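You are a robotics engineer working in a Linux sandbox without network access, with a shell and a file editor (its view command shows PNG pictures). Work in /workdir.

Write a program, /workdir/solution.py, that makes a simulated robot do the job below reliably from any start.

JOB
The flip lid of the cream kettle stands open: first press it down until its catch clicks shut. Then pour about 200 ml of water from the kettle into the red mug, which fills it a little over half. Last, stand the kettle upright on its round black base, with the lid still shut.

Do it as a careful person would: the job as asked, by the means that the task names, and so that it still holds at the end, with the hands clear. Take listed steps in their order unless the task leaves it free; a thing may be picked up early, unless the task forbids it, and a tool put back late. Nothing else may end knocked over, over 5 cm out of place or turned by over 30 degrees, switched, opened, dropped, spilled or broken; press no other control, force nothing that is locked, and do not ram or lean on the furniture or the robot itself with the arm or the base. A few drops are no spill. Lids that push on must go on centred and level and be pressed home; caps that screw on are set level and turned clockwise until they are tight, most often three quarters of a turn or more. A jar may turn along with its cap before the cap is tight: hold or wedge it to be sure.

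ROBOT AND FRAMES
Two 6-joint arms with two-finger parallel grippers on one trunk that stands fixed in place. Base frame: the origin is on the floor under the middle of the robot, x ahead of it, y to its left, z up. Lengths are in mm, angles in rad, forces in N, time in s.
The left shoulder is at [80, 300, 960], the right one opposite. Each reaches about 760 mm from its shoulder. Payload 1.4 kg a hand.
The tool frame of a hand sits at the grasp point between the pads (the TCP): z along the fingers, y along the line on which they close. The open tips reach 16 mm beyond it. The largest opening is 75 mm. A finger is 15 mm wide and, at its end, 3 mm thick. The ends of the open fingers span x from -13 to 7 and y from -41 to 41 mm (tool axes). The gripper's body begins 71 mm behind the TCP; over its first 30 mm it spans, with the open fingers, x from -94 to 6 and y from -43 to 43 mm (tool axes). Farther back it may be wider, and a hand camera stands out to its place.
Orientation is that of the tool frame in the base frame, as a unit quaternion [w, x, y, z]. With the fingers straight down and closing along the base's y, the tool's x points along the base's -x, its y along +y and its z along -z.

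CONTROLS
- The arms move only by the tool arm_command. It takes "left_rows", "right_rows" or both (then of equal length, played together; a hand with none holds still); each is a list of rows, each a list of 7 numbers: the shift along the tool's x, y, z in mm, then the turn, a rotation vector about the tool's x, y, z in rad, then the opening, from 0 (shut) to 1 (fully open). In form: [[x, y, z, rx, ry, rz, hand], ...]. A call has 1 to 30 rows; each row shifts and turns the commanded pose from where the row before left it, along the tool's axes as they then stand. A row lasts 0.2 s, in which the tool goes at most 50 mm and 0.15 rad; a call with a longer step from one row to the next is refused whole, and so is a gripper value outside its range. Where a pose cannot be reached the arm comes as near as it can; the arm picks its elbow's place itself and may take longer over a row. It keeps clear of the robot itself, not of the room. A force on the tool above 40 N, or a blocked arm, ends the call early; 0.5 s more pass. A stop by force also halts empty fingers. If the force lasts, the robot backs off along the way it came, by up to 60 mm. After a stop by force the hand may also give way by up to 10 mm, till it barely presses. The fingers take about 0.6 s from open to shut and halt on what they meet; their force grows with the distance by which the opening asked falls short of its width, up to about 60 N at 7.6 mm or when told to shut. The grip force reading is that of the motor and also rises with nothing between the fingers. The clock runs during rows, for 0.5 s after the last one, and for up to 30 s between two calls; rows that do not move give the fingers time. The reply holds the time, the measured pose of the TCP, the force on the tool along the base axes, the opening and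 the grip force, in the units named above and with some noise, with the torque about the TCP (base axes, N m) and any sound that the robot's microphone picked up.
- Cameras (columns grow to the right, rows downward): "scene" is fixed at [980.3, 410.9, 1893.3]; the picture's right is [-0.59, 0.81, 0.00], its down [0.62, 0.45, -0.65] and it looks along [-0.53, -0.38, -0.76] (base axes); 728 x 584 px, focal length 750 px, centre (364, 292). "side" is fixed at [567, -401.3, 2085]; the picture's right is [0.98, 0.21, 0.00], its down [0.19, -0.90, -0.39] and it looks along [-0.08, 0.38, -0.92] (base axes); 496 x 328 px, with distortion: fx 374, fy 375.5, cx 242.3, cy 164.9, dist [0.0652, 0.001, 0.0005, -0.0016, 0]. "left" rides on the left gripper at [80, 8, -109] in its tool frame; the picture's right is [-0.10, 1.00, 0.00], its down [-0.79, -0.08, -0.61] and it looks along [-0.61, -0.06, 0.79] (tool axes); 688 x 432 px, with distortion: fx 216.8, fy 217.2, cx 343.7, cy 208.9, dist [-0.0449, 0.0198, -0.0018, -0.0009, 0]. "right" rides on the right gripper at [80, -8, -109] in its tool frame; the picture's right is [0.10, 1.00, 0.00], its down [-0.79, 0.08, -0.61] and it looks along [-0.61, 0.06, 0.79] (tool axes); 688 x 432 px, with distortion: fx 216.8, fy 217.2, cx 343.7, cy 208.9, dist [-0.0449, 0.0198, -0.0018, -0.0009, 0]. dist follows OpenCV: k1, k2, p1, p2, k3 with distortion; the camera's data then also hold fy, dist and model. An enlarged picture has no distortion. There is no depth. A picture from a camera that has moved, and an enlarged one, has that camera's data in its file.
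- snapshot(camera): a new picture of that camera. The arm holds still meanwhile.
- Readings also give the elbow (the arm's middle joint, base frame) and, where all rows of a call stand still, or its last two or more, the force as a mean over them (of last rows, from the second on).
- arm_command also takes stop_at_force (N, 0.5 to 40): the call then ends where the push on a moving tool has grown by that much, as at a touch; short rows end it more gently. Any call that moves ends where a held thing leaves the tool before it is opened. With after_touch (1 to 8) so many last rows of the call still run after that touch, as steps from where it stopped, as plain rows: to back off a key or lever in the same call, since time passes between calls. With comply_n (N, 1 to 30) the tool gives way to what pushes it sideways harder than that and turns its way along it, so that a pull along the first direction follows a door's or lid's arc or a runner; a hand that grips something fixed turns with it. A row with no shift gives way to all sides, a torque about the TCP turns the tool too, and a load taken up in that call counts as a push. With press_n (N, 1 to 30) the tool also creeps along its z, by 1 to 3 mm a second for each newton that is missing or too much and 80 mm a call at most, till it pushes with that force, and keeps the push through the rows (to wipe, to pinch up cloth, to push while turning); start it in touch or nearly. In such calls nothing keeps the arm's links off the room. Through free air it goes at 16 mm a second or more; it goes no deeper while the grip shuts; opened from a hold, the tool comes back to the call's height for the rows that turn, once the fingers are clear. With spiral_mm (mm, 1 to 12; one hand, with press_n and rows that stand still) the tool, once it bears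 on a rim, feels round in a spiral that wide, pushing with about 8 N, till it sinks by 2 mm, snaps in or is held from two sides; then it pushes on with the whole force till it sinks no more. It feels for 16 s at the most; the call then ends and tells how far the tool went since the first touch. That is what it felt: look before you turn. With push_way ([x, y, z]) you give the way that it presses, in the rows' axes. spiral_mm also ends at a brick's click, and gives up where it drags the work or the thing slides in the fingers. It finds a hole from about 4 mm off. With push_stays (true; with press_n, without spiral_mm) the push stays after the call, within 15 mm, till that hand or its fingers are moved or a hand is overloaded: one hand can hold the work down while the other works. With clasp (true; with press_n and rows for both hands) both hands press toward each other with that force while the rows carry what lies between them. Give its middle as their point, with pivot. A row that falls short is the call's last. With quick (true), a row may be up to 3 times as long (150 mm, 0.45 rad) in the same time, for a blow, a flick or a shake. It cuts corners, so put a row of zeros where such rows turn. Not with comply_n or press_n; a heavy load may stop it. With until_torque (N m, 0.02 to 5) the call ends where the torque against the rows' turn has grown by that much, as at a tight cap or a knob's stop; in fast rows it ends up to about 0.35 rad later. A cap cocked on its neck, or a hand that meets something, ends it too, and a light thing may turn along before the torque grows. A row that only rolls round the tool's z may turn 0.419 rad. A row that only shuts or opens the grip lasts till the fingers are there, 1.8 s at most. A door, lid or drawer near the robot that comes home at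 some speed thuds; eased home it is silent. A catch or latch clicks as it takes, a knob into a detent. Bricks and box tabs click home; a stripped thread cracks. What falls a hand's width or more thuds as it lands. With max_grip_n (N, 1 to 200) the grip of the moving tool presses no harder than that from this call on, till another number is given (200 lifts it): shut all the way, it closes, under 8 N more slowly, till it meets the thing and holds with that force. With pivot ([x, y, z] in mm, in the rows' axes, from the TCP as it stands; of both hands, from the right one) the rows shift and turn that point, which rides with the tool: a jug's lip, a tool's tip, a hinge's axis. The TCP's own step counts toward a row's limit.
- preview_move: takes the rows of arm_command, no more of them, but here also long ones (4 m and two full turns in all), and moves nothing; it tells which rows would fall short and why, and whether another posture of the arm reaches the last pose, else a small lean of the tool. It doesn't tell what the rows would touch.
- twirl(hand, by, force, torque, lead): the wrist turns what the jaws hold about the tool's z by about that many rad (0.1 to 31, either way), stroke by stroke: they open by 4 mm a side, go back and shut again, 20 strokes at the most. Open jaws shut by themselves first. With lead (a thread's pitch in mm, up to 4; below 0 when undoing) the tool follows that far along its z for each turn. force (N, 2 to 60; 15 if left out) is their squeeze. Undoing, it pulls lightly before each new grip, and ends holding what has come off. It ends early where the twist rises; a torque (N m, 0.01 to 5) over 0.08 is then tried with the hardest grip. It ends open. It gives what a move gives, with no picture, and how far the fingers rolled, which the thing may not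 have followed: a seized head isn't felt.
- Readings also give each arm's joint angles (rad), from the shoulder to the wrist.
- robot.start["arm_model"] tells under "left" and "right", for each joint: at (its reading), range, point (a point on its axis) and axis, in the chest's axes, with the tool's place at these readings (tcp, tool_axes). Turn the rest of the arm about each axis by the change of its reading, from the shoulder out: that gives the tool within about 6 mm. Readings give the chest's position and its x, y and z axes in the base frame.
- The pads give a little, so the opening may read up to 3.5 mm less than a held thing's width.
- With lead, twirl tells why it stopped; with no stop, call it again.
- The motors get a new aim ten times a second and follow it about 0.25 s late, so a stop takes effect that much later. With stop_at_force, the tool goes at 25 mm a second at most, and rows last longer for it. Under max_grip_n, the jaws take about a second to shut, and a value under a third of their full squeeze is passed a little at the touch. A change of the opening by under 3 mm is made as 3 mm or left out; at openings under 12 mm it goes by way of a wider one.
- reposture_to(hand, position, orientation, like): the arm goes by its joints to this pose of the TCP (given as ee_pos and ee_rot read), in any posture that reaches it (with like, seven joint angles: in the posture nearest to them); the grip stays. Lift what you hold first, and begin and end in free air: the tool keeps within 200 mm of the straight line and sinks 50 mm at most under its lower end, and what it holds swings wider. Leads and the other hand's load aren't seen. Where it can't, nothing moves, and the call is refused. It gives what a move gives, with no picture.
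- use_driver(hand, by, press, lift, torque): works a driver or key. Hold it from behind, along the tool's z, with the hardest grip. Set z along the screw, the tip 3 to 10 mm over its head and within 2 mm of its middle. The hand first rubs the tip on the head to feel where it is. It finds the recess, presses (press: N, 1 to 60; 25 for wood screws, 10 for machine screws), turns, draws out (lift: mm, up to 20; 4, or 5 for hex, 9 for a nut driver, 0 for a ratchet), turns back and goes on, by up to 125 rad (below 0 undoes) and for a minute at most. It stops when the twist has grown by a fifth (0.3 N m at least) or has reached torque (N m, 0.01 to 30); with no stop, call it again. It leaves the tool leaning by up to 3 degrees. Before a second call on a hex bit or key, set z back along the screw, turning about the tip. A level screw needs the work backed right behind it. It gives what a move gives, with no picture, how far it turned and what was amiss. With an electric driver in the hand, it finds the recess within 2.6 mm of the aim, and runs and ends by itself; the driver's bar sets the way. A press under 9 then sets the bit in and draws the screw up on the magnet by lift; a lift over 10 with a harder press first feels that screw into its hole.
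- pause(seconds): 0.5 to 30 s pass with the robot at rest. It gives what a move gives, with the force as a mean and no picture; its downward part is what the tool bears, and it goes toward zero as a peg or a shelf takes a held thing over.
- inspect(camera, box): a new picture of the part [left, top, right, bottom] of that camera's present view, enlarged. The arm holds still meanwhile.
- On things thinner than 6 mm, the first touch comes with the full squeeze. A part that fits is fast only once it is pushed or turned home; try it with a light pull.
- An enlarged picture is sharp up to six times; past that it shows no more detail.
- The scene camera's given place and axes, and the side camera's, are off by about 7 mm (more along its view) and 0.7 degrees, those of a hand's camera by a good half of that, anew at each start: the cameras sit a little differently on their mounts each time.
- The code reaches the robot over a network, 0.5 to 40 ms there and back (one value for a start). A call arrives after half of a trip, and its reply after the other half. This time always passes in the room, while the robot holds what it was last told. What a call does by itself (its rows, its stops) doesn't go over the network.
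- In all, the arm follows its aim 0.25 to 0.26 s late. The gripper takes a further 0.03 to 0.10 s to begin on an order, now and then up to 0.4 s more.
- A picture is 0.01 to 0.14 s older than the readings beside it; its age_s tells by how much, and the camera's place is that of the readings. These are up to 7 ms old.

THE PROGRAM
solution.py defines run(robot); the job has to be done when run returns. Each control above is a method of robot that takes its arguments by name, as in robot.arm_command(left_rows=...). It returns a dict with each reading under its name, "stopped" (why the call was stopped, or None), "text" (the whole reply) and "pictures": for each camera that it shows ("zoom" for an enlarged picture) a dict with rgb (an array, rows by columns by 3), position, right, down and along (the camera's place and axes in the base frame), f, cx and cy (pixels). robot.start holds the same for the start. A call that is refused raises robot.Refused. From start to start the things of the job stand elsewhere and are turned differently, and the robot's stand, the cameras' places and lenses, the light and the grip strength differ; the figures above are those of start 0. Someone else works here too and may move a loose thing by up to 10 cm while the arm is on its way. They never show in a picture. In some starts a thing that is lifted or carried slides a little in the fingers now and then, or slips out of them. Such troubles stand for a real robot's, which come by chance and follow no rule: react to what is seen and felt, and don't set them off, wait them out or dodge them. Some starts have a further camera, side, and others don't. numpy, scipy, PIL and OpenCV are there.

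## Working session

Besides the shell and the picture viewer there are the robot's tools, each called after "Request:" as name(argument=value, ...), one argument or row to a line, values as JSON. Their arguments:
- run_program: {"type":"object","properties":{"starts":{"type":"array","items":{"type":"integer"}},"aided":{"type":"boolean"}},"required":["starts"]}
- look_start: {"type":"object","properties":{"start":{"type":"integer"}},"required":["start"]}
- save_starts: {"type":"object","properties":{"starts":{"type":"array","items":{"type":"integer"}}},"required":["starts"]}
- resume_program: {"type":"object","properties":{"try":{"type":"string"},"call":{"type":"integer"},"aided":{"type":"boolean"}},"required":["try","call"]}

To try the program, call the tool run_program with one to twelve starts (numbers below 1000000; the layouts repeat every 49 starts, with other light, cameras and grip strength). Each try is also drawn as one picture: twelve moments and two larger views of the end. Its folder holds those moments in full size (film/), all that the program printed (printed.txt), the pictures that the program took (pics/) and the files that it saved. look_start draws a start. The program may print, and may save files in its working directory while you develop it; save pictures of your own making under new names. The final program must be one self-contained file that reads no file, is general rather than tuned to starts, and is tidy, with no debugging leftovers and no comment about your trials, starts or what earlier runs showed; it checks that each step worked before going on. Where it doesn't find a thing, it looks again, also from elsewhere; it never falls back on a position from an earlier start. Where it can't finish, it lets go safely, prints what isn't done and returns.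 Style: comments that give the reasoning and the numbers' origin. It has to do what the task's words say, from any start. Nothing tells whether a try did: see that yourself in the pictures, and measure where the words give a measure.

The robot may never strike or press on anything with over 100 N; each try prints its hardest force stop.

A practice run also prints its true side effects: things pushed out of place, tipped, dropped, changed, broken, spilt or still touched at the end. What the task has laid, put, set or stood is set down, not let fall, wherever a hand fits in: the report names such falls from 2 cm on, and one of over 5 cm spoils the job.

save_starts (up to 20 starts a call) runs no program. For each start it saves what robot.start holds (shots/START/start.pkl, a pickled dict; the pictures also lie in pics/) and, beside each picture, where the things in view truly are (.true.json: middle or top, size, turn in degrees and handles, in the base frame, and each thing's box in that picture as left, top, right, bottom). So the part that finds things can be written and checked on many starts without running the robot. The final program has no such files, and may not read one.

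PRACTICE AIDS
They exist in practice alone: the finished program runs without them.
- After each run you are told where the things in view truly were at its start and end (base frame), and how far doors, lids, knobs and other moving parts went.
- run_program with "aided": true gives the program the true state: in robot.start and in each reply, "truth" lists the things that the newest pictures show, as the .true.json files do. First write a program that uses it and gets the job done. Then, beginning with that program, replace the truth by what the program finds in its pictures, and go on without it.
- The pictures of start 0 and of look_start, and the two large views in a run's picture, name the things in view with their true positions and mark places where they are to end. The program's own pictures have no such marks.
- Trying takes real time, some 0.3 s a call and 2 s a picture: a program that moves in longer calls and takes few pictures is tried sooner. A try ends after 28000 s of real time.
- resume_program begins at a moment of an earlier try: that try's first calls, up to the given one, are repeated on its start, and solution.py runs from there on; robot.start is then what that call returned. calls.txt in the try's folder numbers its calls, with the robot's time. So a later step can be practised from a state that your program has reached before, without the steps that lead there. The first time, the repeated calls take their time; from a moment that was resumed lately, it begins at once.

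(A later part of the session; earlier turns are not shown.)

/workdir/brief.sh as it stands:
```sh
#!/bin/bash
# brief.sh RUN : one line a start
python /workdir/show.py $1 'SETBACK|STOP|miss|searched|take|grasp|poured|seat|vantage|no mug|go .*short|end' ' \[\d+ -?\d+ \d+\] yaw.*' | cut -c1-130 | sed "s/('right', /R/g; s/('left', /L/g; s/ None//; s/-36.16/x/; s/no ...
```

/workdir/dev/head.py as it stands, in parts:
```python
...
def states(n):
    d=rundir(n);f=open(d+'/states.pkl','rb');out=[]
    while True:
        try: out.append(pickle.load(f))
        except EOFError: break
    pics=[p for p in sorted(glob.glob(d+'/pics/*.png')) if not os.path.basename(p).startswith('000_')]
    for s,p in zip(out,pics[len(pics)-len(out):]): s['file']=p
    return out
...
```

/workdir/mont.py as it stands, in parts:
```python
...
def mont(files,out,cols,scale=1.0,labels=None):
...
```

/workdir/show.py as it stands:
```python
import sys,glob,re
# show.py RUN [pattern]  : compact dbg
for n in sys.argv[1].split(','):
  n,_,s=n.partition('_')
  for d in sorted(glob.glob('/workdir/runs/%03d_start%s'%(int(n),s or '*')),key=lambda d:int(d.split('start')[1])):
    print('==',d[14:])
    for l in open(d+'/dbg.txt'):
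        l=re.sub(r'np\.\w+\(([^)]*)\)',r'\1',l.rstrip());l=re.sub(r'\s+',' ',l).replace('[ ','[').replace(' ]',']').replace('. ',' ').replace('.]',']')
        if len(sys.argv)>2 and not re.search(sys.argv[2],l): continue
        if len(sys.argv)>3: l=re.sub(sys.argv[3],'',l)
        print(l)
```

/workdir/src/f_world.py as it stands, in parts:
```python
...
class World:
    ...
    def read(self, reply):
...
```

Request:
run_program(
  starts=[8,16,17,18,19,20,21,22],
)

```text
start 8: the program ran to its end; ended at 317 s after 323 calls; force stops 0; side effects: none; picture: runs/030_start8/film.png
truly, at the start (base frame, mm): kettle lid middle [523.0, -109.0, 1186.0], turned to 81.8 degrees (shut 0.0, open 82.0); kettle middle [501.0, -109.0, 1028.0], turned -1.0 degrees; mug middle [403.0, -272.0, 977.0], turned 87.0 degrees; kettle base middle [693.0, 108.0, 942.0], turned -151.0 degrees; battery pack middle [542.0, 544.0, 966.0], turned 138.0 degrees; cordless drill pack right latch middle [575.0, 521.0, 1000.0], turned to -0.0 degrees (shut 0.0, open 8.0); kettle switch middle [524.0, -206.0, 952.0], turned to 0.0 degrees (shut 0.0, open 14.0); assembly bench third drawer middle [556.0, 150.0, 762.0], slid to 0.0 (shut 0.0, open 379.0); assembly bench fourth drawer middle [556.0, -450.0, 762.0], slid to 0.0 (shut 0.0, open 379.0); bench sponge middle [650.0, -500.0, 945.0]
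truly, at the end (base frame, mm): kettle lid middle [730.0, 102.0, 1145.0], turned to -0.0 degrees (shut 0.0, open 82.0); kettle middle [706.0, 87.0, 1044.0], turned -148.0 degrees; mug middle [402.0, -273.0, 977.0], turned 86.0 degrees; kettle base middle [731.0, 99.0, 941.0], turned -170.0 degrees
truly, parts that move: kettle lid turns from 0 (shut) to 82 (open) degrees: 81.8 at the start, -0 to 81.8 on the way, -0 at the end; cordless drill pack right latch turns from 0 (shut) to 8 (open) degrees: -0 at the start, -0 to -0 on the way, -0 at the end; kettle switch turns from 0 (shut) to 14 (open) degrees: 0 at the start, 0 to 0 on the way, 0 at the end; assembly bench third drawer slides from 0 (shut) to 379 (open) mm: 0 at the start, 0 to 0 on the way, 0 at the end; assembly bench fourth drawer slides from 0 (shut) to 379 (open) mm: 0 at the start, 0 to 0 on the way, 0 at the end; drilling jig clamp turns from 0 (shut) to 90 (open) degrees: -0 at the start, -0 to -0 on the way, -0 at the end; fuse tester test button slides from 0 (shut) to 5 (open) mm: -0 at the start, -0 to -0 on the way, -0 at the end; drilling jig wing screw turns from 0 (shut) to 1440 (open) degrees: 0 at the start, 0 to 0 on the way, 0 at the end
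Trouble with pouring: the kettle has left the hand
Done: the mug holds about 204 ml.

start 16: the program ran to its end; ended at 218 s after 256 calls; force stops 0; side effects: none; picture: runs/030_start16/film.png
truly, at the start (base frame, mm): kettle lid middle [543.0, 2.0, 1186.0], turned to 81.8 degrees (shut 0.0, open 82.0); kettle middle [546.0, -20.0, 1028.0], turned 97.0 degrees; mug middle [422.0, -266.0, 977.0], turned -48.0 degrees; kettle base middle [509.0, 269.0, 941.0], turned -61.0 degrees; assembly bench third drawer middle [556.0, 250.0, 762.0], slid to 0.0 (shut 0.0, open 379.0); cordless drill pack right latch middle [575.0, 621.0, 1000.0], turned to -0.0 degrees (shut 0.0, open 8.0); battery pack middle [542.0, 644.0, 966.0], turned 138.0 degrees; bench sponge middle [650.0, -400.0, 945.0]; assembly bench fourth drawer middle [556.0, -350.0, 762.0], slid to 0.0 (shut 0.0, open 379.0); kettle switch middle [640.0, 15.0, 952.0], turned to 0.0 degrees (shut 0.0, open 14.0)
truly, at the end (base frame, mm): kettle lid middle [506.0, 267.0, 1145.0], turned to -0.0 degrees (shut 0.0, open 82.0); kettle middle [515.0, 241.0, 1044.0], turned -70.0 degrees; mug middle [422.0, -266.0, 977.0], turned -48.0 degrees; kettle base middle [509.0, 269.0, 941.0], turned -61.0 degrees; kettle switch middle [432.0, 186.0, 968.0], turned to 0.0 degrees (shut 0.0, open 14.0)
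truly, parts that move: kettle lid turns from 0 (shut) to 82 (open) degrees: 81.8 at the start, -0 to 81.8 on the way, -0 at the end; assembly bench third drawer slides from 0 (shut) to 379 (open) mm: 0 at the start, 0 to 0 on the way, 0 at the end; cordless drill pack right latch turns from 0 (shut) to 8 (open) degrees: -0 at the start, -0 to -0 on the way, -0 at the end; assembly bench fourth drawer slides from 0 (shut) to 379 (open) mm: 0 at the start, 0 to 0 on the way, 0 at the end; kettle switch turns from 0 (shut) to 14 (open) degrees: 0 at the start, 0 to 0 on the way, 0 at the end; drilling jig clamp turns from 0 (shut) to 90 (open) degrees: -0 at the start, -0 to -0 on the way, -0 at the end; fuse tester test button slides from 0 (shut) to 5 (open) mm: -0 at the start, -0 to -0 on the way, -0 at the end; drilling jig wing screw turns from 0 (shut) to 1440 (open) degrees: 0 at the start, 0 to 0 on the way, 0 at the end
Done: the mug holds about 197 ml.

start 17: the program ran to its end; ended at 156 s after 185 calls; force stops 0; side effects: none; picture: runs/030_start17/film.png
truly, at the start (base frame, mm): kettle lid middle [472.0, -54.0, 1186.0], turned to 81.8 degrees (shut 0.0, open 82.0); kettle middle [467.0, -33.0, 1028.0], turned -78.0 degrees; mug middle [524.0, -279.0, 977.0], turned 144.0 degrees; kettle base middle [533.0, 265.0, 941.0], turned 77.0 degrees; assembly bench third drawer middle [556.0, 300.0, 762.0], slid to 0.0 (shut 0.0, open 379.0); kettle switch middle [378.0, -76.0, 952.0], turned to 0.0 degrees (shut 0.0, open 14.0); bench sponge middle [650.0, -350.0, 945.0]; assembly bench fourth drawer middle [556.0, -300.0, 762.0], slid to 0.0 (shut 0.0, open 379.0)
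truly, at the end (base frame, mm): kettle lid middle [533.0, 257.0, 1145.0], turned to -0.0 degrees (shut 0.0, open 82.0); kettle middle [540.0, 230.0, 1044.0], turned -74.0 degrees; mug middle [524.0, -279.0, 977.0], turned 144.0 degrees; kettle base middle [533.0, 265.0, 941.0], turned 77.0 degrees; kettle switch middle [453.0, 181.0, 968.0], turned to 0.0 degrees (shut 0.0, open 14.0)
truly, parts that move: kettle lid turns from 0 (shut) to 82 (open) degrees: 81.8 at the start, -0 to 81.8 on the way, -0 at the end; assembly bench third drawer slides from 0 (shut) to 379 (open) mm: 0 at the start, 0 to 0 on the way, 0 at the end; kettle switch turns from 0 (shut) to 14 (open) degrees: 0 at the start, 0 to 0 on the way, 0 at the end; assembly bench fourth drawer slides from 0 (shut) to 379 (open) mm: 0 at the start, 0 to 0 on the way, 0 at the end; fuse tester test button slides from 0 (shut) to 5 (open) mm: -0 at the start, -0 to -0 on the way, -0 at the end; drilling jig clamp turns from 0 (shut) to 90 (open) degrees: -0 at the start, -0 to -0 on the way, -0 at the end; flange jig front bolt turns from 0 (shut) to 720 (open) degrees: 0 at the start, 0 to 0 on the way, 0 at the end; drilling jig wing screw turns from 0 (shut) to 1440 (open) degrees: 0 at the start, 0 to 0 on the way, 0 at the end
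Done: the mug holds about 197 ml.

start 18: the program ran to its end; ended at 236 s after 274 calls; force stops 0; side effects: none; picture: runs/030_start18/film.png
truly, at the start (base frame, mm): kettle lid middle [464.0, -69.0, 1186.0], turned to 81.8 degrees (shut 0.0, open 82.0); kettle middle [486.0, -68.0, 1028.0], turned -177.0 degrees; mug middle [416.0, -252.0, 977.0], turned -89.0 degrees; kettle base middle [539.0, 217.0, 941.0], turned 135.0 degrees; kettle switch middle [457.0, 28.0, 952.0], turned to 0.0 degrees (shut 0.0, open 14.0); battery pack middle [542.0, 594.0, 966.0], turned 138.0 degrees; assembly bench third drawer middle [556.0, 200.0, 762.0], slid to 0.0 (shut 0.0, open 379.0); cordless drill pack right latch middle [575.0, 571.0, 1000.0], turned to -0.0 degrees (shut 0.0, open 8.0); bench sponge middle [650.0, -450.0, 945.0]; assembly bench fourth drawer middle [556.0, -400.0, 762.0], slid to 0.0 (shut 0.0, open 379.0)
truly, at the end (base frame, mm): kettle lid middle [539.0, 217.0, 1145.0], turned to -0.0 degrees (shut 0.0, open 82.0); kettle middle [544.0, 189.0, 1044.0], turned -78.0 degrees; mug middle [416.0, -252.0, 977.0], turned -89.0 degrees; kettle base middle [539.0, 217.0, 941.0], turned 135.0 degrees; kettle switch middle [455.0, 146.0, 968.0], turned to 0.0 degrees (shut 0.0, open 14.0)
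truly, parts that move: kettle lid turns from 0 (shut) to 82 (open) degrees: 81.8 at the start, -0 to 81.8 on the way, -0 at the end; kettle switch turns from 0 (shut) to 14 (open) degrees: 0 at the start, 0 to 0 on the way, 0 at the end; assembly bench third drawer slides from 0 (shut) to 379 (open) mm: 0 at the start, 0 to 0 on the way, 0 at the end; cordless drill pack right latch turns from 0 (shut) to 8 (open) degrees: -0 at the start, -0 to -0 on the way, -0 at the end; assembly bench fourth drawer slides from 0 (shut) to 379 (open) mm: 0 at the start, 0 to 0 on the way, 0 at the end; drilling jig clamp turns from 0 (shut) to 90 (open) degrees: -0 at the start, -0 to -0 on the way, -0 at the end; fuse tester test button slides from 0 (shut) to 5 (open) mm: -0 at the start, -0 to -0 on the way, -0 at the end; drilling jig wing screw turns from 0 (shut) to 1440 (open) degrees: 0 at the start, 0 to 0 on the way, 0 at the end
Trouble with pouring: the kettle has left the hand
Done: the mug holds about 200 ml.

start 19: the program ran to its end; ended at 179 s after 216 calls; force stops 0; side effects: none; picture: runs/030_start19/film.png
truly, at the start (base frame, mm): kettle lid middle [509.0, -18.0, 1186.0], turned to 81.8 degrees (shut 0.0, open 82.0); kettle middle [531.0, -17.0, 1028.0], turned -178.0 degrees; mug middle [456.0, -195.0, 977.0], turned 15.0 degrees; kettle base middle [417.0, 212.0, 941.0], turned 123.0 degrees; kettle switch middle [504.0, 79.0, 952.0], turned to 0.0 degrees (shut 0.0, open 14.0); assembly bench third drawer middle [506.0, 250.0, 762.0], slid to 0.0 (shut 0.0, open 379.0); bench sponge middle [600.0, -400.0, 945.0]; cordless drill pack right latch middle [525.0, 621.0, 1000.0], turned to -0.0 degrees (shut 0.0, open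 8.0); assembly bench fourth drawer middle [506.0, -350.0, 762.0], slid to 0.0 (shut 0.0, open 379.0); battery pack middle [492.0, 644.0, 966.0], turned 138.0 degrees; cartridge fuse middle [660.0, -360.0, 941.0], turned -106.0 degrees; link wire middle [649.0, -594.0, 933.0], turned 2.0 degrees
truly, at the end (base frame, mm): kettle lid middle [415.0, 212.0, 1145.0], turned to -0.0 degrees (shut 0.0, open 82.0); kettle middle [429.0, 188.0, 1044.0], turned -60.0 degrees; mug middle [456.0, -195.0, 977.0], turned 15.0 degrees; kettle base middle [417.0, 212.0, 941.0], turned 123.0 degrees; kettle switch middle [358.0, 119.0, 968.0], turned to 0.0 degrees (shut 0.0, open 14.0)
truly, parts that move: kettle lid turns from 0 (shut) to 82 (open) degrees: 81.8 at the start, -0 to 81.8 on the way, -0 at the end; kettle switch turns from 0 (shut) to 14 (open) degrees: 0 at the start, 0 to 0 on the way, 0 at the end; assembly bench third drawer slides from 0 (shut) to 379 (open) mm: 0 at the start, 0 to 0 on the way, 0 at the end; cordless drill pack right latch turns from 0 (shut) to 8 (open) degrees: -0 at the start, -0 to -0 on the way, -0 at the end; assembly bench fourth drawer slides from 0 (shut) to 379 (open) mm: 0 at the start, 0 to 0 on the way, 0 at the end; drilling jig clamp turns from 0 (shut) to 90 (open) degrees: -0 at the start, -0 to -0 on the way, -0 at the end; drilling jig wing screw turns from 0 (shut) to 1440 (open) degrees: 0 at the start, 0 to 0 on the way, 0 at the end; fuse tester test button slides from 0 (shut) to 5 (open) mm: -0 at the start, -0 to -0 on the way, -0 at the end
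Done: the mug holds about 199 ml.

start 20: the program ran to its end; ended at 142 s after 174 calls; force stops 0; side effects: none; picture: runs/030_start20/film.png
truly, at the start (base frame, mm): kettle lid middle [453.0, -75.0, 1186.0], turned to 81.8 degrees (shut 0.0, open 82.0); kettle middle [452.0, -53.0, 1028.0], turned -88.0 degrees; mug middle [463.0, -271.0, 977.0], turned -77.0 degrees; kettle base middle [427.0, 256.0, 941.0], turned -107.0 degrees; assembly bench third drawer middle [506.0, 250.0, 762.0], slid to 0.0 (shut 0.0, open 379.0); bench sponge middle [600.0, -400.0, 945.0]; kettle switch middle [356.0, -80.0, 952.0], turned to 0.0 degrees (shut 0.0, open 14.0); cordless drill pack right latch middle [525.0, 621.0, 1000.0], turned to -0.0 degrees (shut 0.0, open 8.0); assembly bench fourth drawer middle [506.0, -350.0, 762.0], slid to 0.0 (shut 0.0, open 379.0); battery pack middle [492.0, 644.0, 966.0], turned 138.0 degrees; cartridge fuse middle [660.0, -360.0, 941.0], turned -106.0 degrees; link wire middle [649.0, -594.0, 933.0], turned 2.0 degrees
truly, at the end (base frame, mm): kettle lid middle [426.0, 256.0, 1145.0], turned to -0.0 degrees (shut 0.0, open 82.0); kettle middle [437.0, 231.0, 1044.0], turned -66.0 degrees; mug middle [463.0, -271.0, 977.0], turned -77.0 degrees; kettle base middle [427.0, 256.0, 941.0], turned -107.0 degrees; kettle switch middle [359.0, 169.0, 968.0], turned to 0.0 degrees (shut 0.0, open 14.0)
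truly, parts that move: kettle lid turns from 0 (shut) to 82 (open) degrees: 81.8 at the start, -0 to 81.8 on the way, -0 at the end; assembly bench third drawer slides from 0 (shut) to 379 (open) mm: 0 at the start, 0 to 0 on the way, 0 at the end; kettle switch turns from 0 (shut) to 14 (open) degrees: 0 at the start, 0 to 0 on the way, 0 at the end; cordless drill pack right latch turns from 0 (shut) to 8 (open) degrees: -0 at the start, -0 to -0 on the way, -0 at the end; assembly bench fourth drawer slides from 0 (shut) to 379 (open) mm: 0 at the start, 0 to 0 on the way, 0 at the end; fuse tester test button slides from 0 (shut) to 5 (open) mm: -0 at the start, -0 to -0 on the way, -0 at the end; drilling jig clamp turns from 0 (shut) to 90 (open) degrees: -0 at the start, -0 to -0 on the way, -0 at the end; impact driver spindle turns from 0 (shut) to 360 (open) degrees: -0 at the start, -0 to -0 on the way, -0 at the end
Done: the mug holds about 198 ml.

start 21: the program ran to its end; ended at 258 s after 316 calls; force stops 0; side effects: none; picture: runs/030_start21/film.png
truly, at the start (base frame, mm): kettle lid middle [621.0, -40.0, 1186.0], turned to 81.8 degrees (shut 0.0, open 82.0); kettle middle [599.0, -38.0, 1028.0], turned -9.0 degrees; mug middle [476.0, -328.0, 977.0], turned -25.0 degrees; kettle base middle [567.0, 213.0, 941.0], turned -156.0 degrees; assembly bench third drawer middle [556.0, 200.0, 762.0], slid to 0.0 (shut 0.0, open 379.0); battery pack middle [542.0, 594.0, 966.0], turned 138.0 degrees; cordless drill pack right latch middle [575.0, 571.0, 1000.0], turned to -0.0 degrees (shut 0.0, open 8.0); bench sponge middle [650.0, -450.0, 945.0]; assembly bench fourth drawer middle [556.0, -400.0, 762.0], slid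 to 0.0 (shut 0.0, open 379.0)
truly, at the end (base frame, mm): kettle lid middle [568.0, 209.0, 1145.0], turned to -0.0 degrees (shut 0.0, open 82.0); kettle middle [576.0, 183.0, 1044.0], turned -72.0 degrees; mug middle [476.0, -328.0, 977.0], turned -25.0 degrees; kettle base middle [567.0, 213.0, 941.0], turned -156.0 degrees; kettle switch middle [492.0, 130.0, 968.0], turned to 0.0 degrees (shut 0.0, open 14.0)
truly, parts that move: kettle lid turns from 0 (shut) to 82 (open) degrees: 81.8 at the start, -0 to 81.8 on the way, -0 at the end; assembly bench third drawer slides from 0 (shut) to 379 (open) mm: 0 at the start, 0 to 0 on the way, 0 at the end; cordless drill pack right latch turns from 0 (shut) to 8 (open) degrees: -0 at the start, -0 to -0 on the way, -0 at the end; assembly bench fourth drawer slides from 0 (shut) to 379 (open) mm: 0 at the start, 0 to 0 on the way, 0 at the end; kettle switch turns from 0 (shut) to 14 (open) degrees: 0 at the start, 0 to 0 on the way, 0 at the end; drilling jig clamp turns from 0 (shut) to 90 (open) degrees: -0 at the start, -0 to -0 on the way, -0 at the end; fuse tester test button slides from 0 (shut) to 5 (open) mm: -0 at the start, -0 to -0 on the way, -0 at the end; drilling jig wing screw turns from 0 (shut) to 1440 (open) degrees: 0 at the start, 0 to 0 on the way, 0 at the end
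Done: the mug holds about 195 ml.

start 22: the program ran to its end; ended at 162 s after 198 calls; force stops 0; side effects: none; picture: runs/030_start22/film.png
truly, at the start (base frame, mm): kettle lid middle [511.0, -34.0, 1186.0], turned to 81.8 degrees (shut 0.0, open 82.0); kettle middle [533.0, -34.0, 1028.0], turned 177.0 degrees; mug middle [550.0, -272.0, 977.0], turned -37.0 degrees; kettle base middle [518.0, 192.0, 941.0], turned 42.0 degrees; brass nipple middle [550.0, 328.0, 758.0], turned -90.0 degrees; brass elbow middle [563.0, 258.0, 746.0], turned -90.0 degrees; M12 x 50 hex bolt middle [550.0, 390.0, 757.0], turned -90.0 degrees; kettle switch middle [514.0, 63.0, 952.0], turned to 0.0 degrees (shut 0.0, open 14.0); assembly bench third drawer middle [606.0, 200.0, 762.0], slid to 0.0 (shut 0.0, open 379.0); assembly bench fourth drawer middle [606.0, -400.0, 762.0], slid to 0.0 (shut 0.0, open 379.0); combination spanner middle [680.0, -272.0, 732.0], turned 0.0 degrees; combination spanner middle [680.0, -334.0, 732.0], turned 0.0 degrees; battery pack middle [592.0, 594.0, 966.0], turned 138.0 degrees; combination spanner middle [680.0, -396.0, 732.0], turned 0.0 degrees; bench sponge middle [700.0, -450.0, 945.0]; cordless drill pack right latch middle [625.0, 571.0, 1000.0], turned to -0.0 degrees (shut 0.0, open 8.0)
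truly, at the end (base frame, mm): kettle lid middle [514.0, 192.0, 1145.0], turned to -0.0 degrees (shut 0.0, open 82.0); kettle middle [511.0, 164.0, 1044.0], turned -95.0 degrees; mug middle [550.0, -272.0, 977.0], turned -37.0 degrees; kettle base middle [518.0, 192.0, 941.0], turned 42.0 degrees; kettle switch middle [413.0, 148.0, 968.0], turned to 0.0 degrees (shut 0.0, open 14.0)
truly, parts that move: kettle lid turns from 0 (shut) to 82 (open) degrees: 81.8 at the start, -0 to 81.8 on the way, -0 at the end; kettle switch turns from 0 (shut) to 14 (open) degrees: 0 at the start, 0 to 0 on the way, 0 at the end; assembly bench third drawer slides from 0 (shut) to 379 (open) mm: 0 at the start, 0 to 0 on the way, 0 at the end; assembly bench fourth drawer slides from 0 (shut) to 379 (open) mm: 0 at the start, 0 to 0 on the way, 0 at the end; cordless drill pack right latch turns from 0 (shut) to 8 (open) degrees: -0 at the start, -0 to -0 on the way, -0 at the end; drilling jig clamp turns from 0 (shut) to 90 (open) degrees: -0 at the start, -0 to -0 on the way, -0 at the end; fuse tester test button slides from 0 (shut) to 5 (open) mm: -0 at the start, -0 to -0 on the way, -0 at the end; drilling jig wing screw turns from 0 (shut) to 1440 (open) degrees: 0 at the start, 0 to 0 on the way, 0 at the end
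Done: the mug holds about 201 ml.
```

```bash
cd /workdir && ./brief.sh 030; python show.py 030_start8 | cut -c1-170 | head -120
```

```text
== 030_start8|take R1) x R10, -25)|take R1) 0.80|w 20.6 bar [0.3 -1.6 -20.3]|searched scene mug False|searched side mug False|searched left mug False|searched scene mug False|searched side mug False|searched left mug False|searched scene mug False|searched side mug False|searched left mug False|miss right kettle [136 0.22 0.21]|searched right kettle False|miss scene kettle [268 0.4 7.99]|searched scene kettle False|miss side kettle [285 0.41 10.74]|searched side kettle False|SETBACK the kettle has left the hand|miss right kettle [138 0.22 4.35]|searched right kettle False|take R1) 0.80|miss right kettle [195 0.48 8.26]|take R1) 0.80|miss right kettle [193 0.46 8.18]|take R1) 0.80|miss right kettle [184 0.43 3.38]|take R1) 0.80|w 19.9 bar [1.8 -0.6 -24.2]|vantage 186 [13, 18, 9, 18, 18, 18, 15, 18, 18, 18, 17, 17, 13, 15, 18, 13, 18, 13, 18, 17, 13, 11, 1, 13, 18, 17, 15, 11|poured left 204|seat [440.9 548.1 -125.7]|take L1) 0.52|w 20.5 bar [2.3 -2 -20.5]|seat [226 -28 15.1]|miss left kettle [123 0.31 3.03]|searched left kettle True [722 99]|seat [-20.1 12 -7.1]|miss scene base [63 0.25 0.56]|searched scene base True [742 99]|seat [46.2 -12.3 -7.8]|seat [5.9 -2 0.1]|seat [6 -1.6 -0.6]|seat [8.4 -0.7 -0.6]|seat [5.2 -1.4 -1.2]|seat [3.1 -0.3 -1.1]|end [4 0.4 -0.6]
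== 030_start16|take R1) x L10, -95)|take R1) x L-35, -45)|take R1) 0.77|w 20.4 bar [-0.3 -1.6 -20.8]|poured scene 197|seat [225.3 685.8 -119.5]|take L1) 0.20|go left spread 0.6 short -0 [107 32]|w 20.4 bar [9.4 -2.2 -16.3]|take L1) 0.20|w 20.4 bar [-1.9 -2.6 -18.7]|seat [-15.6 196 16]|seat [3.8 0.4 0.6]|end [3.3 1.8 -0.7]
== 030_start17|take R1) 0.80|w 20.4 bar [4.3 -0.7 -22.1]|poured scene 197|seat [157.9 681.6 -115.1]|take L1) 0.89|w 20.4 bar [1.8 -1.7 -20.7]|seat [6.3 199.8 16.2]|seat [0.1 3 0.2]|end [0 3.3 0.9]
== 030_start18|take R1) x R-30, 115)|take R1) -1.41 R-20, 30)|take R1) 1.00|w 20.4 bar [-5.6 -1.2 -20.5]|STOP right stopped in row 11 (right hand): the held thing left the tool; the commanded pose is the measured one stopped|miss right kettle [155 0.23 2.84]|searched right kettle False|miss scene kettle [274 0.23 16.54]|searched scene kettle False|miss side kettle [260 0.25 12.42]|searched side kettle False|SETBACK the kettle has left the hand|miss scene kettle [321 0.23 6.47]|searched scene kettle True [562 -79]|take R1) -0.50 L-45, -25)|take R1) 0.80|w 20.4 bar [-1.3 -1.4 -19.1]|poured scene 200|seat [248.5 617.1 -120]|seat [8.8 0.3 -2.4]|seat [-0.4 -0.6 -2.4]|end [-0.5 -1.1 -1.5]
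== 030_start19|take R1) x R-20, 75)|take R1) 0.28 R-15, 70)|take R1) 0.80|w 20.1 bar [1.9 -0.5 -19.5]|poured scene 199|seat [91.3 587.5 -120.4]|seat [3 -1.2 -1.8]|end [3 -1.6 -0.7]
== 030_start20|take R1) 0.48|w 20.2 bar [0.5 0.1 -21.1]|poured scene 198|seat [115.1 654.9 -116.3]|miss right kettle [156 0.49 5.31]|searched right kettle True [410 256]|seat [11.8 -0.5 -12.9]|seat [-0.9 -3.5 -2.4]|end [-0 -3.4 -0.6]
== 030_start21|take R1) x R65, -80)|take R1) 1.00|w 20.2 bar [-0.9 -0.1 -21]|miss scene mug [69 0.43 0.52]|searched scene mug False|poured scene 86|poured scene 110|poured scene 167|poured scene 195|seat [274.1 658.8 -115.4]|take L1) 0.20 L-60, -20)|take L1) 0.80|w 20.3 bar [-1.8 0.4 -18.5]|seat [35.6 179.8 16.2]|seat [1.9 3.1 4.8]|seat [1.4 -0.5 5.1]|end [0.6 -0.3 4.5]
== 030_start22|take R1) x R-25, 105)|miss right kettle [271 0.34 7.79]|take R1) 0.40|w 20.6 bar [0.4 -1.4 -21.1]|poured scene 201|seat [134.8 592.3 -117.2]|seat [2.5 -1.3 -0.1]|end [2.3 -1.4 -0.4]
```

View /workdir/runs/030_start8/film.png

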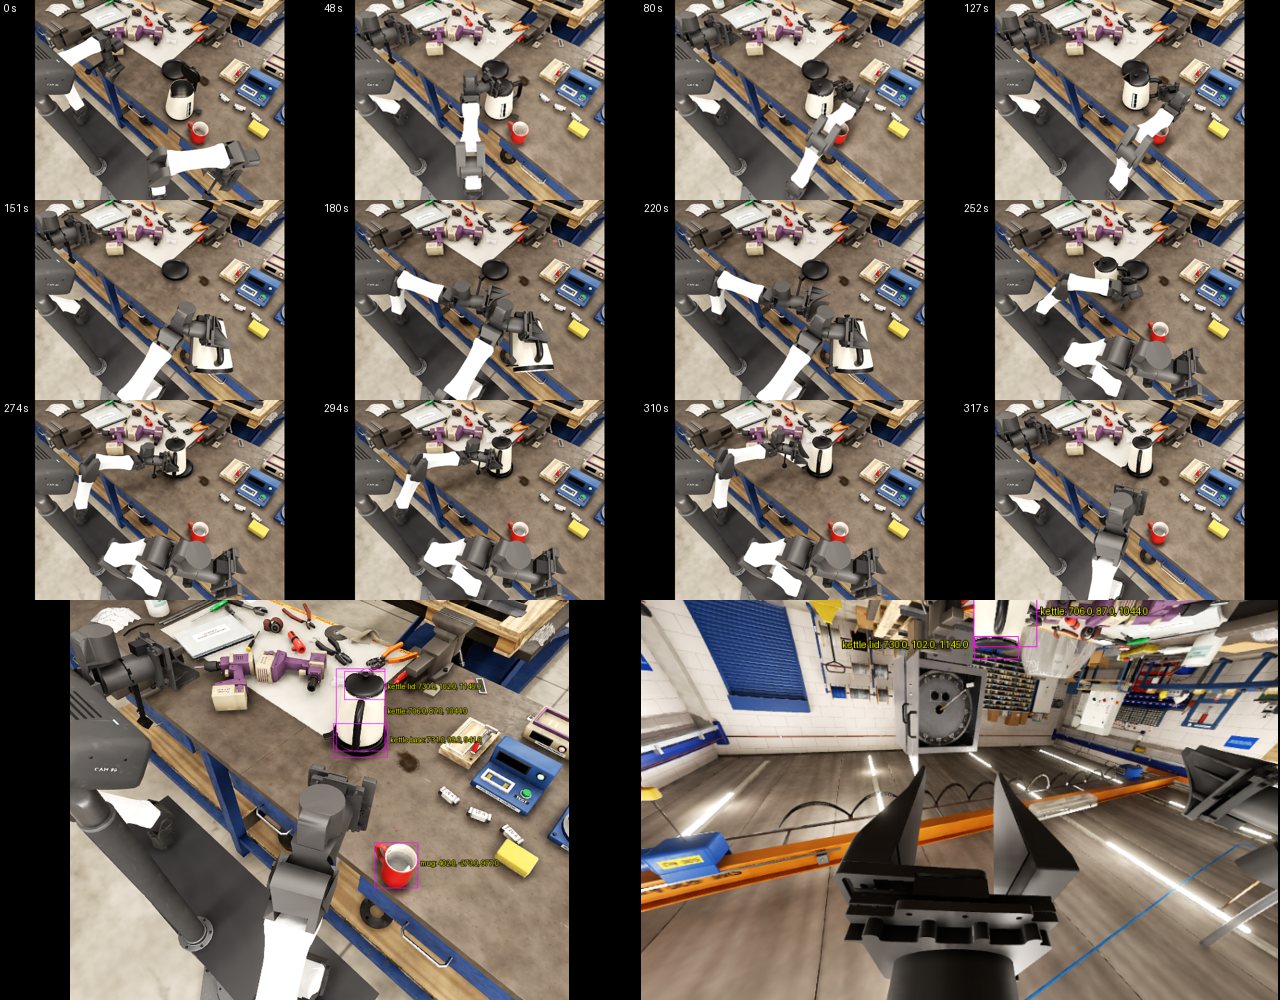

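```bash
cd /workdir && cut -c1-200 runs/030_start8/dbg.txt | grep -v "pour [0-9]" | sed -n 8,100p
```

```text
18 38s approach ['kettle'] [ 473. -107.  930.] yaw -0.9 tilt -0.1 side -0.0
28 46s pinch w 22.5 [ 474. -106.  930.] yaw -1.0 tilt -0.2 side -0.1
33 50s spun [ 475. -100.  930.] yaw -22.7 tilt -0.1 side 0.1
34 50s take ('right', 1) now 0.80 None
38 56s approach ['base', 'kettle'] [ 478. -101.  929.] yaw -22.7 tilt -0.1 side 0.0
50 62s grasp w 20.6 bar [  0.3  -1.6 -20.3] [ 482. -102.  930.] yaw -22.4 tilt -0.1 side -0.1 grip [-1.5  3.3 -0.4  0.1 -0.9 -0.1]
54 65s searched scene mug False 
55 65s searched side mug False 
56 65s searched left mug False 
59 73s searched scene mug False 
60 73s searched side mug False 
61 73s searched left mug False 
64 83s searched scene mug False 
65 83s searched side mug False 
66 83s searched left mug False 
69 99s    dq [-0.2  1.9  2.8  8.8  2.5  3.7] model [0.  1.9 3.1 8.4 2.1 0.6] q [ 10. -33. 114.  22. -67. -57.]
70 99s   miss right kettle [136.     0.22   0.21]
70 99s searched right kettle False 
71 99s   miss scene kettle [268.     0.4    7.99]
71 99s searched scene kettle False 
72 99s   miss side kettle [285.     0.41  10.74]
72 99s searched side kettle False 
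72 99s SETBACK the kettle has left the hand
73 102s set down 19 10 [0.8] [0.8]
75 109s    dq [-0.6 -3.  -1.8 -2.3  2.3  4.9] model [ 0.   3.7  2.6  3.3 -3.2 -8.5] q [  3.  26.  89. -10.  56. -14.]
76 109s   miss right kettle [138.     0.22   4.35]
76 109s searched right kettle False 
78 109s carried [517. -49. 930.] yaw -35.8 tilt 0.5 side 0.1 off [36.8 50.7 -0.  -0.2 -0.5 -5.8] grip [ -3.9 -47.   38.    4.   -0.7   6.4]
84 114s let go [517. -49. 929.] yaw -36.5 tilt 0.4 side 0.1
88 120s take ('right', 1) now 0.80 None
92 125s   miss right kettle [195.     0.48   8.26]
92 125s approach [] [516. -49. 929.] yaw -36.3 tilt 0.4 side 0.0
94 125s take ('right', 1) now 0.80 None
98 127s   miss right kettle [193.     0.46   8.18]
98 127s approach [] [517. -49. 929.] yaw -36.3 tilt 0.3 side 0.0
100 127s take ('right', 1) now 0.80 None
104 129s approach ['kettle'] [516. -50. 929.] yaw -36.3 tilt 0.3 side 0.0
112 133s   miss right kettle [184.     0.43   3.38]
115 135s take ('right', 1) now 0.80 None
119 136s approach ['kettle'] [516. -50. 929.] yaw -36.3 tilt 0.3 side 0.0
131 143s grasp w 19.9 bar [  1.8  -0.6 -24.2] [522. -46. 930.] yaw -41.8 tilt -0.0 side -0.1 grip [-2.8  7.3  0.5  0.3 -1.6  5.3]
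134 151s    dq [ 0.3  2.4  2.6 10.4  2.4  1.5] model [0.  1.9 3.1 8.8 3.  1. ] q [  7. -31. 109.  33. -59. -56.]
137 151s carried [ 255. -441. 1087.] yaw -136.0 tilt 65.2 side -0.1 off [-5.   2.1  1.8 -0.1  0.2 -2. ] grip [-3.1  8.7  0.8  1.3 -1.5  6.1]
137 151s vantage 186 [np.int64(13), 18, np.int64(9), 18, 18, 18, np.int64(15), 18, 18, 18, np.int64(17), np.int64(17), np.int64(13), np.int64(15), 18, np.int64(13), 18, np.int64(13), 18, np.int64(17),
258 220s poured left 204 [ 265. -444. 1072.] yaw -135.6 tilt 64.0 side 2.1 grip [-4.5  9.5  2.   2.2 -2.1  6.9]
261 224s seat [ 440.9  548.1 -125.7]
261 224s base {('left', 1): np.float64(1.0), ('left', -1): np.float64(1.0), ('right', 1): np.float64(-36.16), ('right', -1): np.float64(-36.16)}
261 224s set down 57 429 [1.] [0.87]
263 232s    dq [ 0.  -1.  -0.5  0.1  0.4  0.2] model [ 0.   4.3  3.4 12.9 -1.2 -6.6] q [ 35.  28.  95. -22.   0.  -4.]
265 232s carried [473. 136. 939.] yaw -60.7 tilt 0.1 side -1.6 off [-7.1 -4.   8.5 -0.9  1.3 -0.7] grip [-4.2  7.8  5.6  3.6 -2.   7.7]
270 237s let go [477. 134. 934.] yaw -56.4 tilt -0.1 side 0.2
271 237s take ('left', 1) now 0.52 None
275 248s approach ['base', 'kettle'] [477. 136. 932.] yaw -56.3 tilt -0.1 side 0.2
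288 256s grasp w 20.5 bar [  2.3  -2.  -20.5] [478. 134. 931.] yaw -57.1 tilt -0.1 side 0.0 grip [-2.3  3.8  1.4 -0.  -1.3  0.8]
289 256s seat [226.  -28.   15.1]
289 256s base {('left', 1): np.float64(1.0), ('left', -1): np.float64(1.0), ('right', 1): np.float64(-36.16), ('right', -1): np.float64(-36.16)}
291 265s    dq [-0.1 -0.4 -1.5 -4.3 -0.2 -0.2] model [ 0.   4.9  3.7 15.  -0.2 -6.5] q [-19.  37.  73.  -9. -31.   5.]
292 265s   miss left kettle [123.     0.31   3.03]
292 265s searched left kettle True [722.  99.]
294 265s carried [724.  94. 953.] yaw -140.1 tilt -2.0 side 0.7 off [ 19.3 -11.7   7.1   0.7  -2.   -0.1] grip [-2.1 -6.7 23.8  4.1 -2.1  0.5]
294 265s seat [-20.1  12.   -7.1]
297 272s   miss scene base [63.    0.25  0.56]
297 272s searched scene base True [742.  99.]
297 272s hop [696. 111. 954.] yaw -140.5 tilt -1.5 side 1.0 off [ 5.9 -3.1  7.7  0.2 -1.8 -0.4] grip [-3.  -6.4 25.6  4.4 -2.3  0.6]
298 272s seat [ 46.2 -12.3  -7.8]
298 272s base {('left', 1): np.float64(0.48), ('left', -1): np.float64(0.38), ('right', 1): np.float64(-36.16), ('right', -1): np.float64(-36.16)}
300 282s    dq [-0.2 -0.8  0.6  0.7 -0.1  0.5] model [ 0.   5.1  3.8 15.4  0.2 -6.3] q [-16.  42.  65.  -4. -40.   5.]
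302 282s carried [736. 101. 946.] yaw -145.1 tilt 0.1 side -0.4 off [-5.7  1.8 -0.1  0.3  0.3 -0.1] grip [-2.2 -4.7 25.6  4.1 -2.1  0.6]
302 282s seat [ 5.9 -2.   0.1]
305 287s hop [736. 101. 947.] yaw -145.7 tilt -0.9 side 0.4 off [ 3.9 -5.3  0.6  0.2 -1.  -0.6] grip [-2.1 -4.9 25.9  4.3 -2.2  0.6]
305 287s seat [ 6.  -1.6 -0.6]
308 293s hop [733. 100. 947.] yaw -146.9 tilt -0.2 side -0.3 off [-2.6 -5.1  0.6  0.4 -0.  -1.2] grip [-3.3 -5.1 25.9  4.5 -2.2  0.8]
308 293s seat [ 8.4 -0.7 -0.6]
311 299s hop [737. 101. 947.] yaw -147.7 tilt 0.2 side -0.4 off [-5.3 -3.9  1.2  0.2  0.3 -0.8] grip [-3.2 -5.  26.1  4.4 -2.2  0.8]
311 299s seat [ 5.2 -1.4 -1.2]
314 305s hop [739.  99. 947.] yaw -148.4 tilt 0.5 side -0.2 off [-6.8 -4.1  1.1 -0.1  0.5 -0.7] grip [-2.3 -4.4 25.8  4.4 -2.   0.8]
314 305s seat [ 3.1 -0.3 -1.1]
319 310s let go [738.  99. 947.] yaw -148.2 tilt 0.3 side 0.0
322 316s end [ 4.   0.4 -0.6] [738.  99. 947.] yaw -148.2 tilt 0.3 side -0.0
323 316s lid edges 60 7
```

```bash
cd /workdir && cut -c1-240 runs/030_start18/dbg.txt | grep -v "pour [0-9]" | sed -n 14,45p; ls runs/030_start18 runs/030_start18/film; cat dev/head.py
```

```text
48 70s spun [517. -71. 930.] yaw -37.8 tilt -0.1 side -0.1
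49 70s take ('right', 1) now 1.00 None
53 75s approach ['kettle'] [517. -72. 929.] yaw -37.6 tilt -0.2 side -0.1
69 85s grasp w 20.4 bar [ -5.6  -1.2 -20.5] [517. -72. 930.] yaw -37.2 tilt -0.1 side -0.0 grip [-0.6  2.2 -6.4 -0.7 -0.7 -0.5]
72 88s STOP right stopped in row 11 (right hand): the held thing left the tool; the commanded pose is now the measured one stopped in row 11 (right hand): the held thing left the tool; the commanded pose is now the measured one [-10.3  49.2
73 89s    dq [0.  0.  0.  0.1 0.1 0. ] model [ 0.   4.3  3.7 11.4  0.6 -6.9] q [  8.  15.  82.  -9.  28. -16.]
74 89s   miss right kettle [155.     0.23   2.84]
74 89s searched right kettle False 
75 89s   miss scene kettle [274.     0.23  16.54]
75 89s searched scene kettle False 
76 89s   miss side kettle [260.     0.25  12.42]
76 89s searched side kettle False 
76 89s SETBACK the kettle has left the hand
81 95s   miss scene kettle [321.     0.23   6.47]
81 95s searched scene kettle True [562. -79.]
82 95s let go [562. -79. 930.] yaw -24.5 tilt -0.1 side 0.1
86 102s take ('right', 1) now -0.50 ('left', -45, -25)
89 106s approach ['kettle'] [561. -79. 930.] yaw -24.6 tilt -0.2 side 0.0
98 113s pinch w 21.8 [561. -79. 930.] yaw -24.7 tilt -0.2 side 0.0
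103 117s spun [566. -71. 930.] yaw -47.1 tilt -0.2 side -0.2
104 117s take ('right', 1) now 0.80 None
109 125s approach ['kettle'] [565. -71. 930.] yaw -46.9 tilt -0.3 side -0.1
124 133s grasp w 20.4 bar [ -1.3  -1.4 -19.1] [566. -72. 930.] yaw -46.0 tilt -0.2 side -0.1 grip [-1.2  1.9 -1.8  0.  -0.8 -0.4]
128 141s    dq [-0.8  2.1  2.6  9.9  2.7  1.8] model [0.  1.9 3.1 8.4 1.5 1. ] q [ 18. -32. 113.  18. -65. -59.]
130 141s carried [ 273. -412. 1081.] yaw -128.0 tilt 67.1 side -0.9 off [-5.4 -4.9 -4.5 -1.1  2.   0. ] grip [-1.   4.   1.2  0.3 -1.2  0.7]
257 211s poured scene 200 [ 285. -402. 1066.] yaw -128.1 tilt 63.5 side 1.4 grip [-4.8 13.8  8.   4.3 -3.   5.3]
258 211s seat [ 248.5  617.1 -120. ]
258 211s base {('left', 1): np.float64(1.0), ('left', -1): np.float64(1.0), ('right', 1): np.float64(0.83), ('right', -1): np.float64(0.83)}
260 220s    dq [ 0.2 -0.6  0.9  0.7  0.3  0.4] model [ 0.   5.1  3.8 15.1 -0.2 -6.6] q [ 46.  41.  70. -14. -30.  -0.]
262 220s carried [525. 215. 948.] yaw -78.9 tilt 0.9 side -1.8 off [-8.9 -0.5  2.4 -1.2  1.6  1.1] grip [-3.9 10.4  8.3  5.5 -2.5  5. ]
262 220s seat [ 8.8  0.3 -2.4]
265 226s hop [534. 216. 948.] yaw -78.3 tilt -0.3 side -0.5 off [-5.8  0.4  2.4  0.2  0.6  0.5] grip [-3.1 10.2  9.   5.8 -2.2  4.8]
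runs/030_start18:
calls.txt
dbg.txt
film
film.png
log.pkl
pics
printed.txt
solution.py
states.pkl

runs/030_start18/film:
00_0s.png
01_37s.png
02_55s.png
03_80s.png
04_95s.png
05_118s.png
06_141s.png
07_166s.png
08_185s.png
09_211s.png
10_226s.png
11_236s.png
import json,glob,sys,time,pickle,os
for _f in sorted(glob.glob('/workdir/src/[a-z]_*.py')): exec(open(_f).read())
sys.path.insert(0,'/workdir');from mont import mont
exec(open('/workdir/dev/truthlib.py').read())
def load(f):
    p=json.load(open(f[:-4]+'.json'));p['rgb']=cv2.imread(f)[...,::-1].copy();return p
def start(s): return pickle.load(open(f'/workdir/shots/{s}/start.pkl','rb'))
def start_truth(s):
    from dev.layouts import layouts
    global _L
    if '_L' not in globals(): _L=layouts()
    return {k:standing(*v) for k,v in _L[s].items()}
def draw(pic,r,scale=1):
    view=View(pic);im=cv2.resize(pic['rgb'][...,::-1].copy(),None,fx=scale,fy=scale)
    for u,o,w in zip(view.project(r['P'])*scale,r['off'],r['w']):
        if np.abs(u).max()<5000: cv2.circle(im,tuple(int(v) for v in u),1,(0,255,0) if o<1 else (255,0,255),-1)
    return im
ALL=lambda P:np.ones(P.shape[:-1],bool)

class _D:
    truth={}
    def __call__(s,*a): print(*a)
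    def __getattr__(s,n): return lambda *a,**k:None
dbg=_D()
def rundir(n): n,_,s=str(n).partition('_');return sorted(glob.glob('/workdir/runs/%03d_start%s'%(int(n),s or '*')))[0]
def states(n):
    d=rundir(n);f=open(d+'/states.pkl','rb');out=[]
    while True:
        try: out.append(pickle.load(f))
        except EOFError: break
    pics=[p for p in sorted(glob.glob(d+'/pics/*.png')) if not os.path.basename(p).startswith('000_')]
    for s,p in zip(out,pics[len(pics)-len(out):]): s['file']=p
    return out
import copy
def revive(s):
    j=Job.__new__(Job);w=World.__new__(World);a=Arms.__new__(Arms)
    vars(w).update(copy.deepcopy(s['world']));w.shapes={'mug':mug_shape(),'base':base_shape()};w.set_lid(w.lid);w.first={c:View(load(os.path.dirname(s['file'])+'/000_%s.png'%c)) for c in w.place}
    vars(a).update(copy.deepcopy(s['arms']));a.world=w;a.robot=None
    vars(j).update(copy.deepcopy(s['job']));j.world=w;j.arms=a;j.robot=None;j.hull=kettle_shape(0)[0].mean(1)[::9]
    return j
```

```bash
cd /workdir && cat mont.py; cat > t.py <<'E'
exec(open('dev/head.py').read())
S=states('30_8')
ims=[s for s in S if 68<=s['calls']<=78]
print([(s['calls'],s['camera']) for s in ims])
S2=states('30_18')
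ims2=[s for s in S2 if 73<=s['calls']<=76]
mont([s['file'] for s in ims[:6]+ims2[:3]],3,640)
E
python t.py; sed -n 66,80p runs/030_start8/calls.txt | cut -c1-200;  sed -n 68,84p runs/030_start18/calls.txt | cut -c1-200
```

```text
import sys,cv2,numpy as np
def mont(files,out,cols,scale=1.0,labels=None):
    ims=[cv2.imread(f) if isinstance(f,str) else f for f in files]
    h=max(i.shape[0] for i in ims);w=max(i.shape[1] for i in ims)
    rows=(len(ims)+cols-1)//cols
    M=np.zeros((rows*h,cols*w,3),np.uint8)
    for k,i in enumerate(ims):
        i=i.copy()
        if labels: cv2.putText(i,str(labels[k]),(5,25),0,0.8,(0,255,0),2)
        M[k//cols*h:k//cols*h+i.shape[0],k%cols*w:k%cols*w+i.shape[1]]=i
    if scale!=1: M=cv2.resize(M,None,fx=scale,fy=scale,interpolation=cv2.INTER_AREA)
    cv2.imwrite(out,M)
[(69, 'right'), (70, 'scene'), (71, 'side'), (75, 'right'), (76, 'scene'), (77, 'side')]
66 86.9 s snapshot
67 91.4 s arm_command
68 97.9 s arm_command
69 99.0 s pause
70 99.0 s snapshot
71 99.4 s snapshot
72 100.0 s snapshot
73 101.6 s pause
74 108.2 s arm_command
75 109.2 s pause
76 109.2 s snapshot
77 109.7 s snapshot
78 110.1 s snapshot
79 111.6 s arm_command
80 112.5 s arm_command
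68 84.8 s snapshot
69 85.0 s snapshot
70 85.1 s snapshot
71 85.3 s snapshot
72 88.1 s arm_command
73 89.1 s pause
74 89.1 s snapshot
75 89.6 s snapshot
76 90.2 s snapshot
77 91.9 s pause
78 92.6 s arm_command
79 93.7 s arm_command
80 95.2 s arm_command
81 95.2 s snapshot
82 98.5 s snapshot
83 99.5 s arm_command
84 101.6 s arm_commandTraceback (most recent call last):
  File "/workdir/t.py", line 7, in <module>
    mont([s['file'] for s in ims[:6]+ims2[:3]],3,640)
    ~~~~^^^^^^^^^^^^^^^^^^^^^^^^^^^^^^^^^^^^^^^^^^^^^
  File "/workdir/mont.py", line 12, in mont
    cv2.imwrite(out,M)
    ~~~~~~~~~~~^^^^^^^
cv2.error: OpenCV(4.12.0) :-1: error: (-5:Bad argument) in function 'imwrite'
> Overload resolution failed:
>  - Expected 'filename' to be a str or path-like object
>  - Expected 'filename' to be a str or path-like object
```

```bash
cd /workdir && cat > t.py <<'E'
exec(open('dev/head.py').read())
S=states('30_8')
ims=[s for s in S if 68<=s['calls']<=78]
S2=states('30_18')
ims2=[s for s in S2 if 73<=s['calls']<=76]
mont([s['file'] for s in ims[:6]+ims2[:3]],'v/a.png',3,0.8)
E
python t.py
```

```text
(no output)
```

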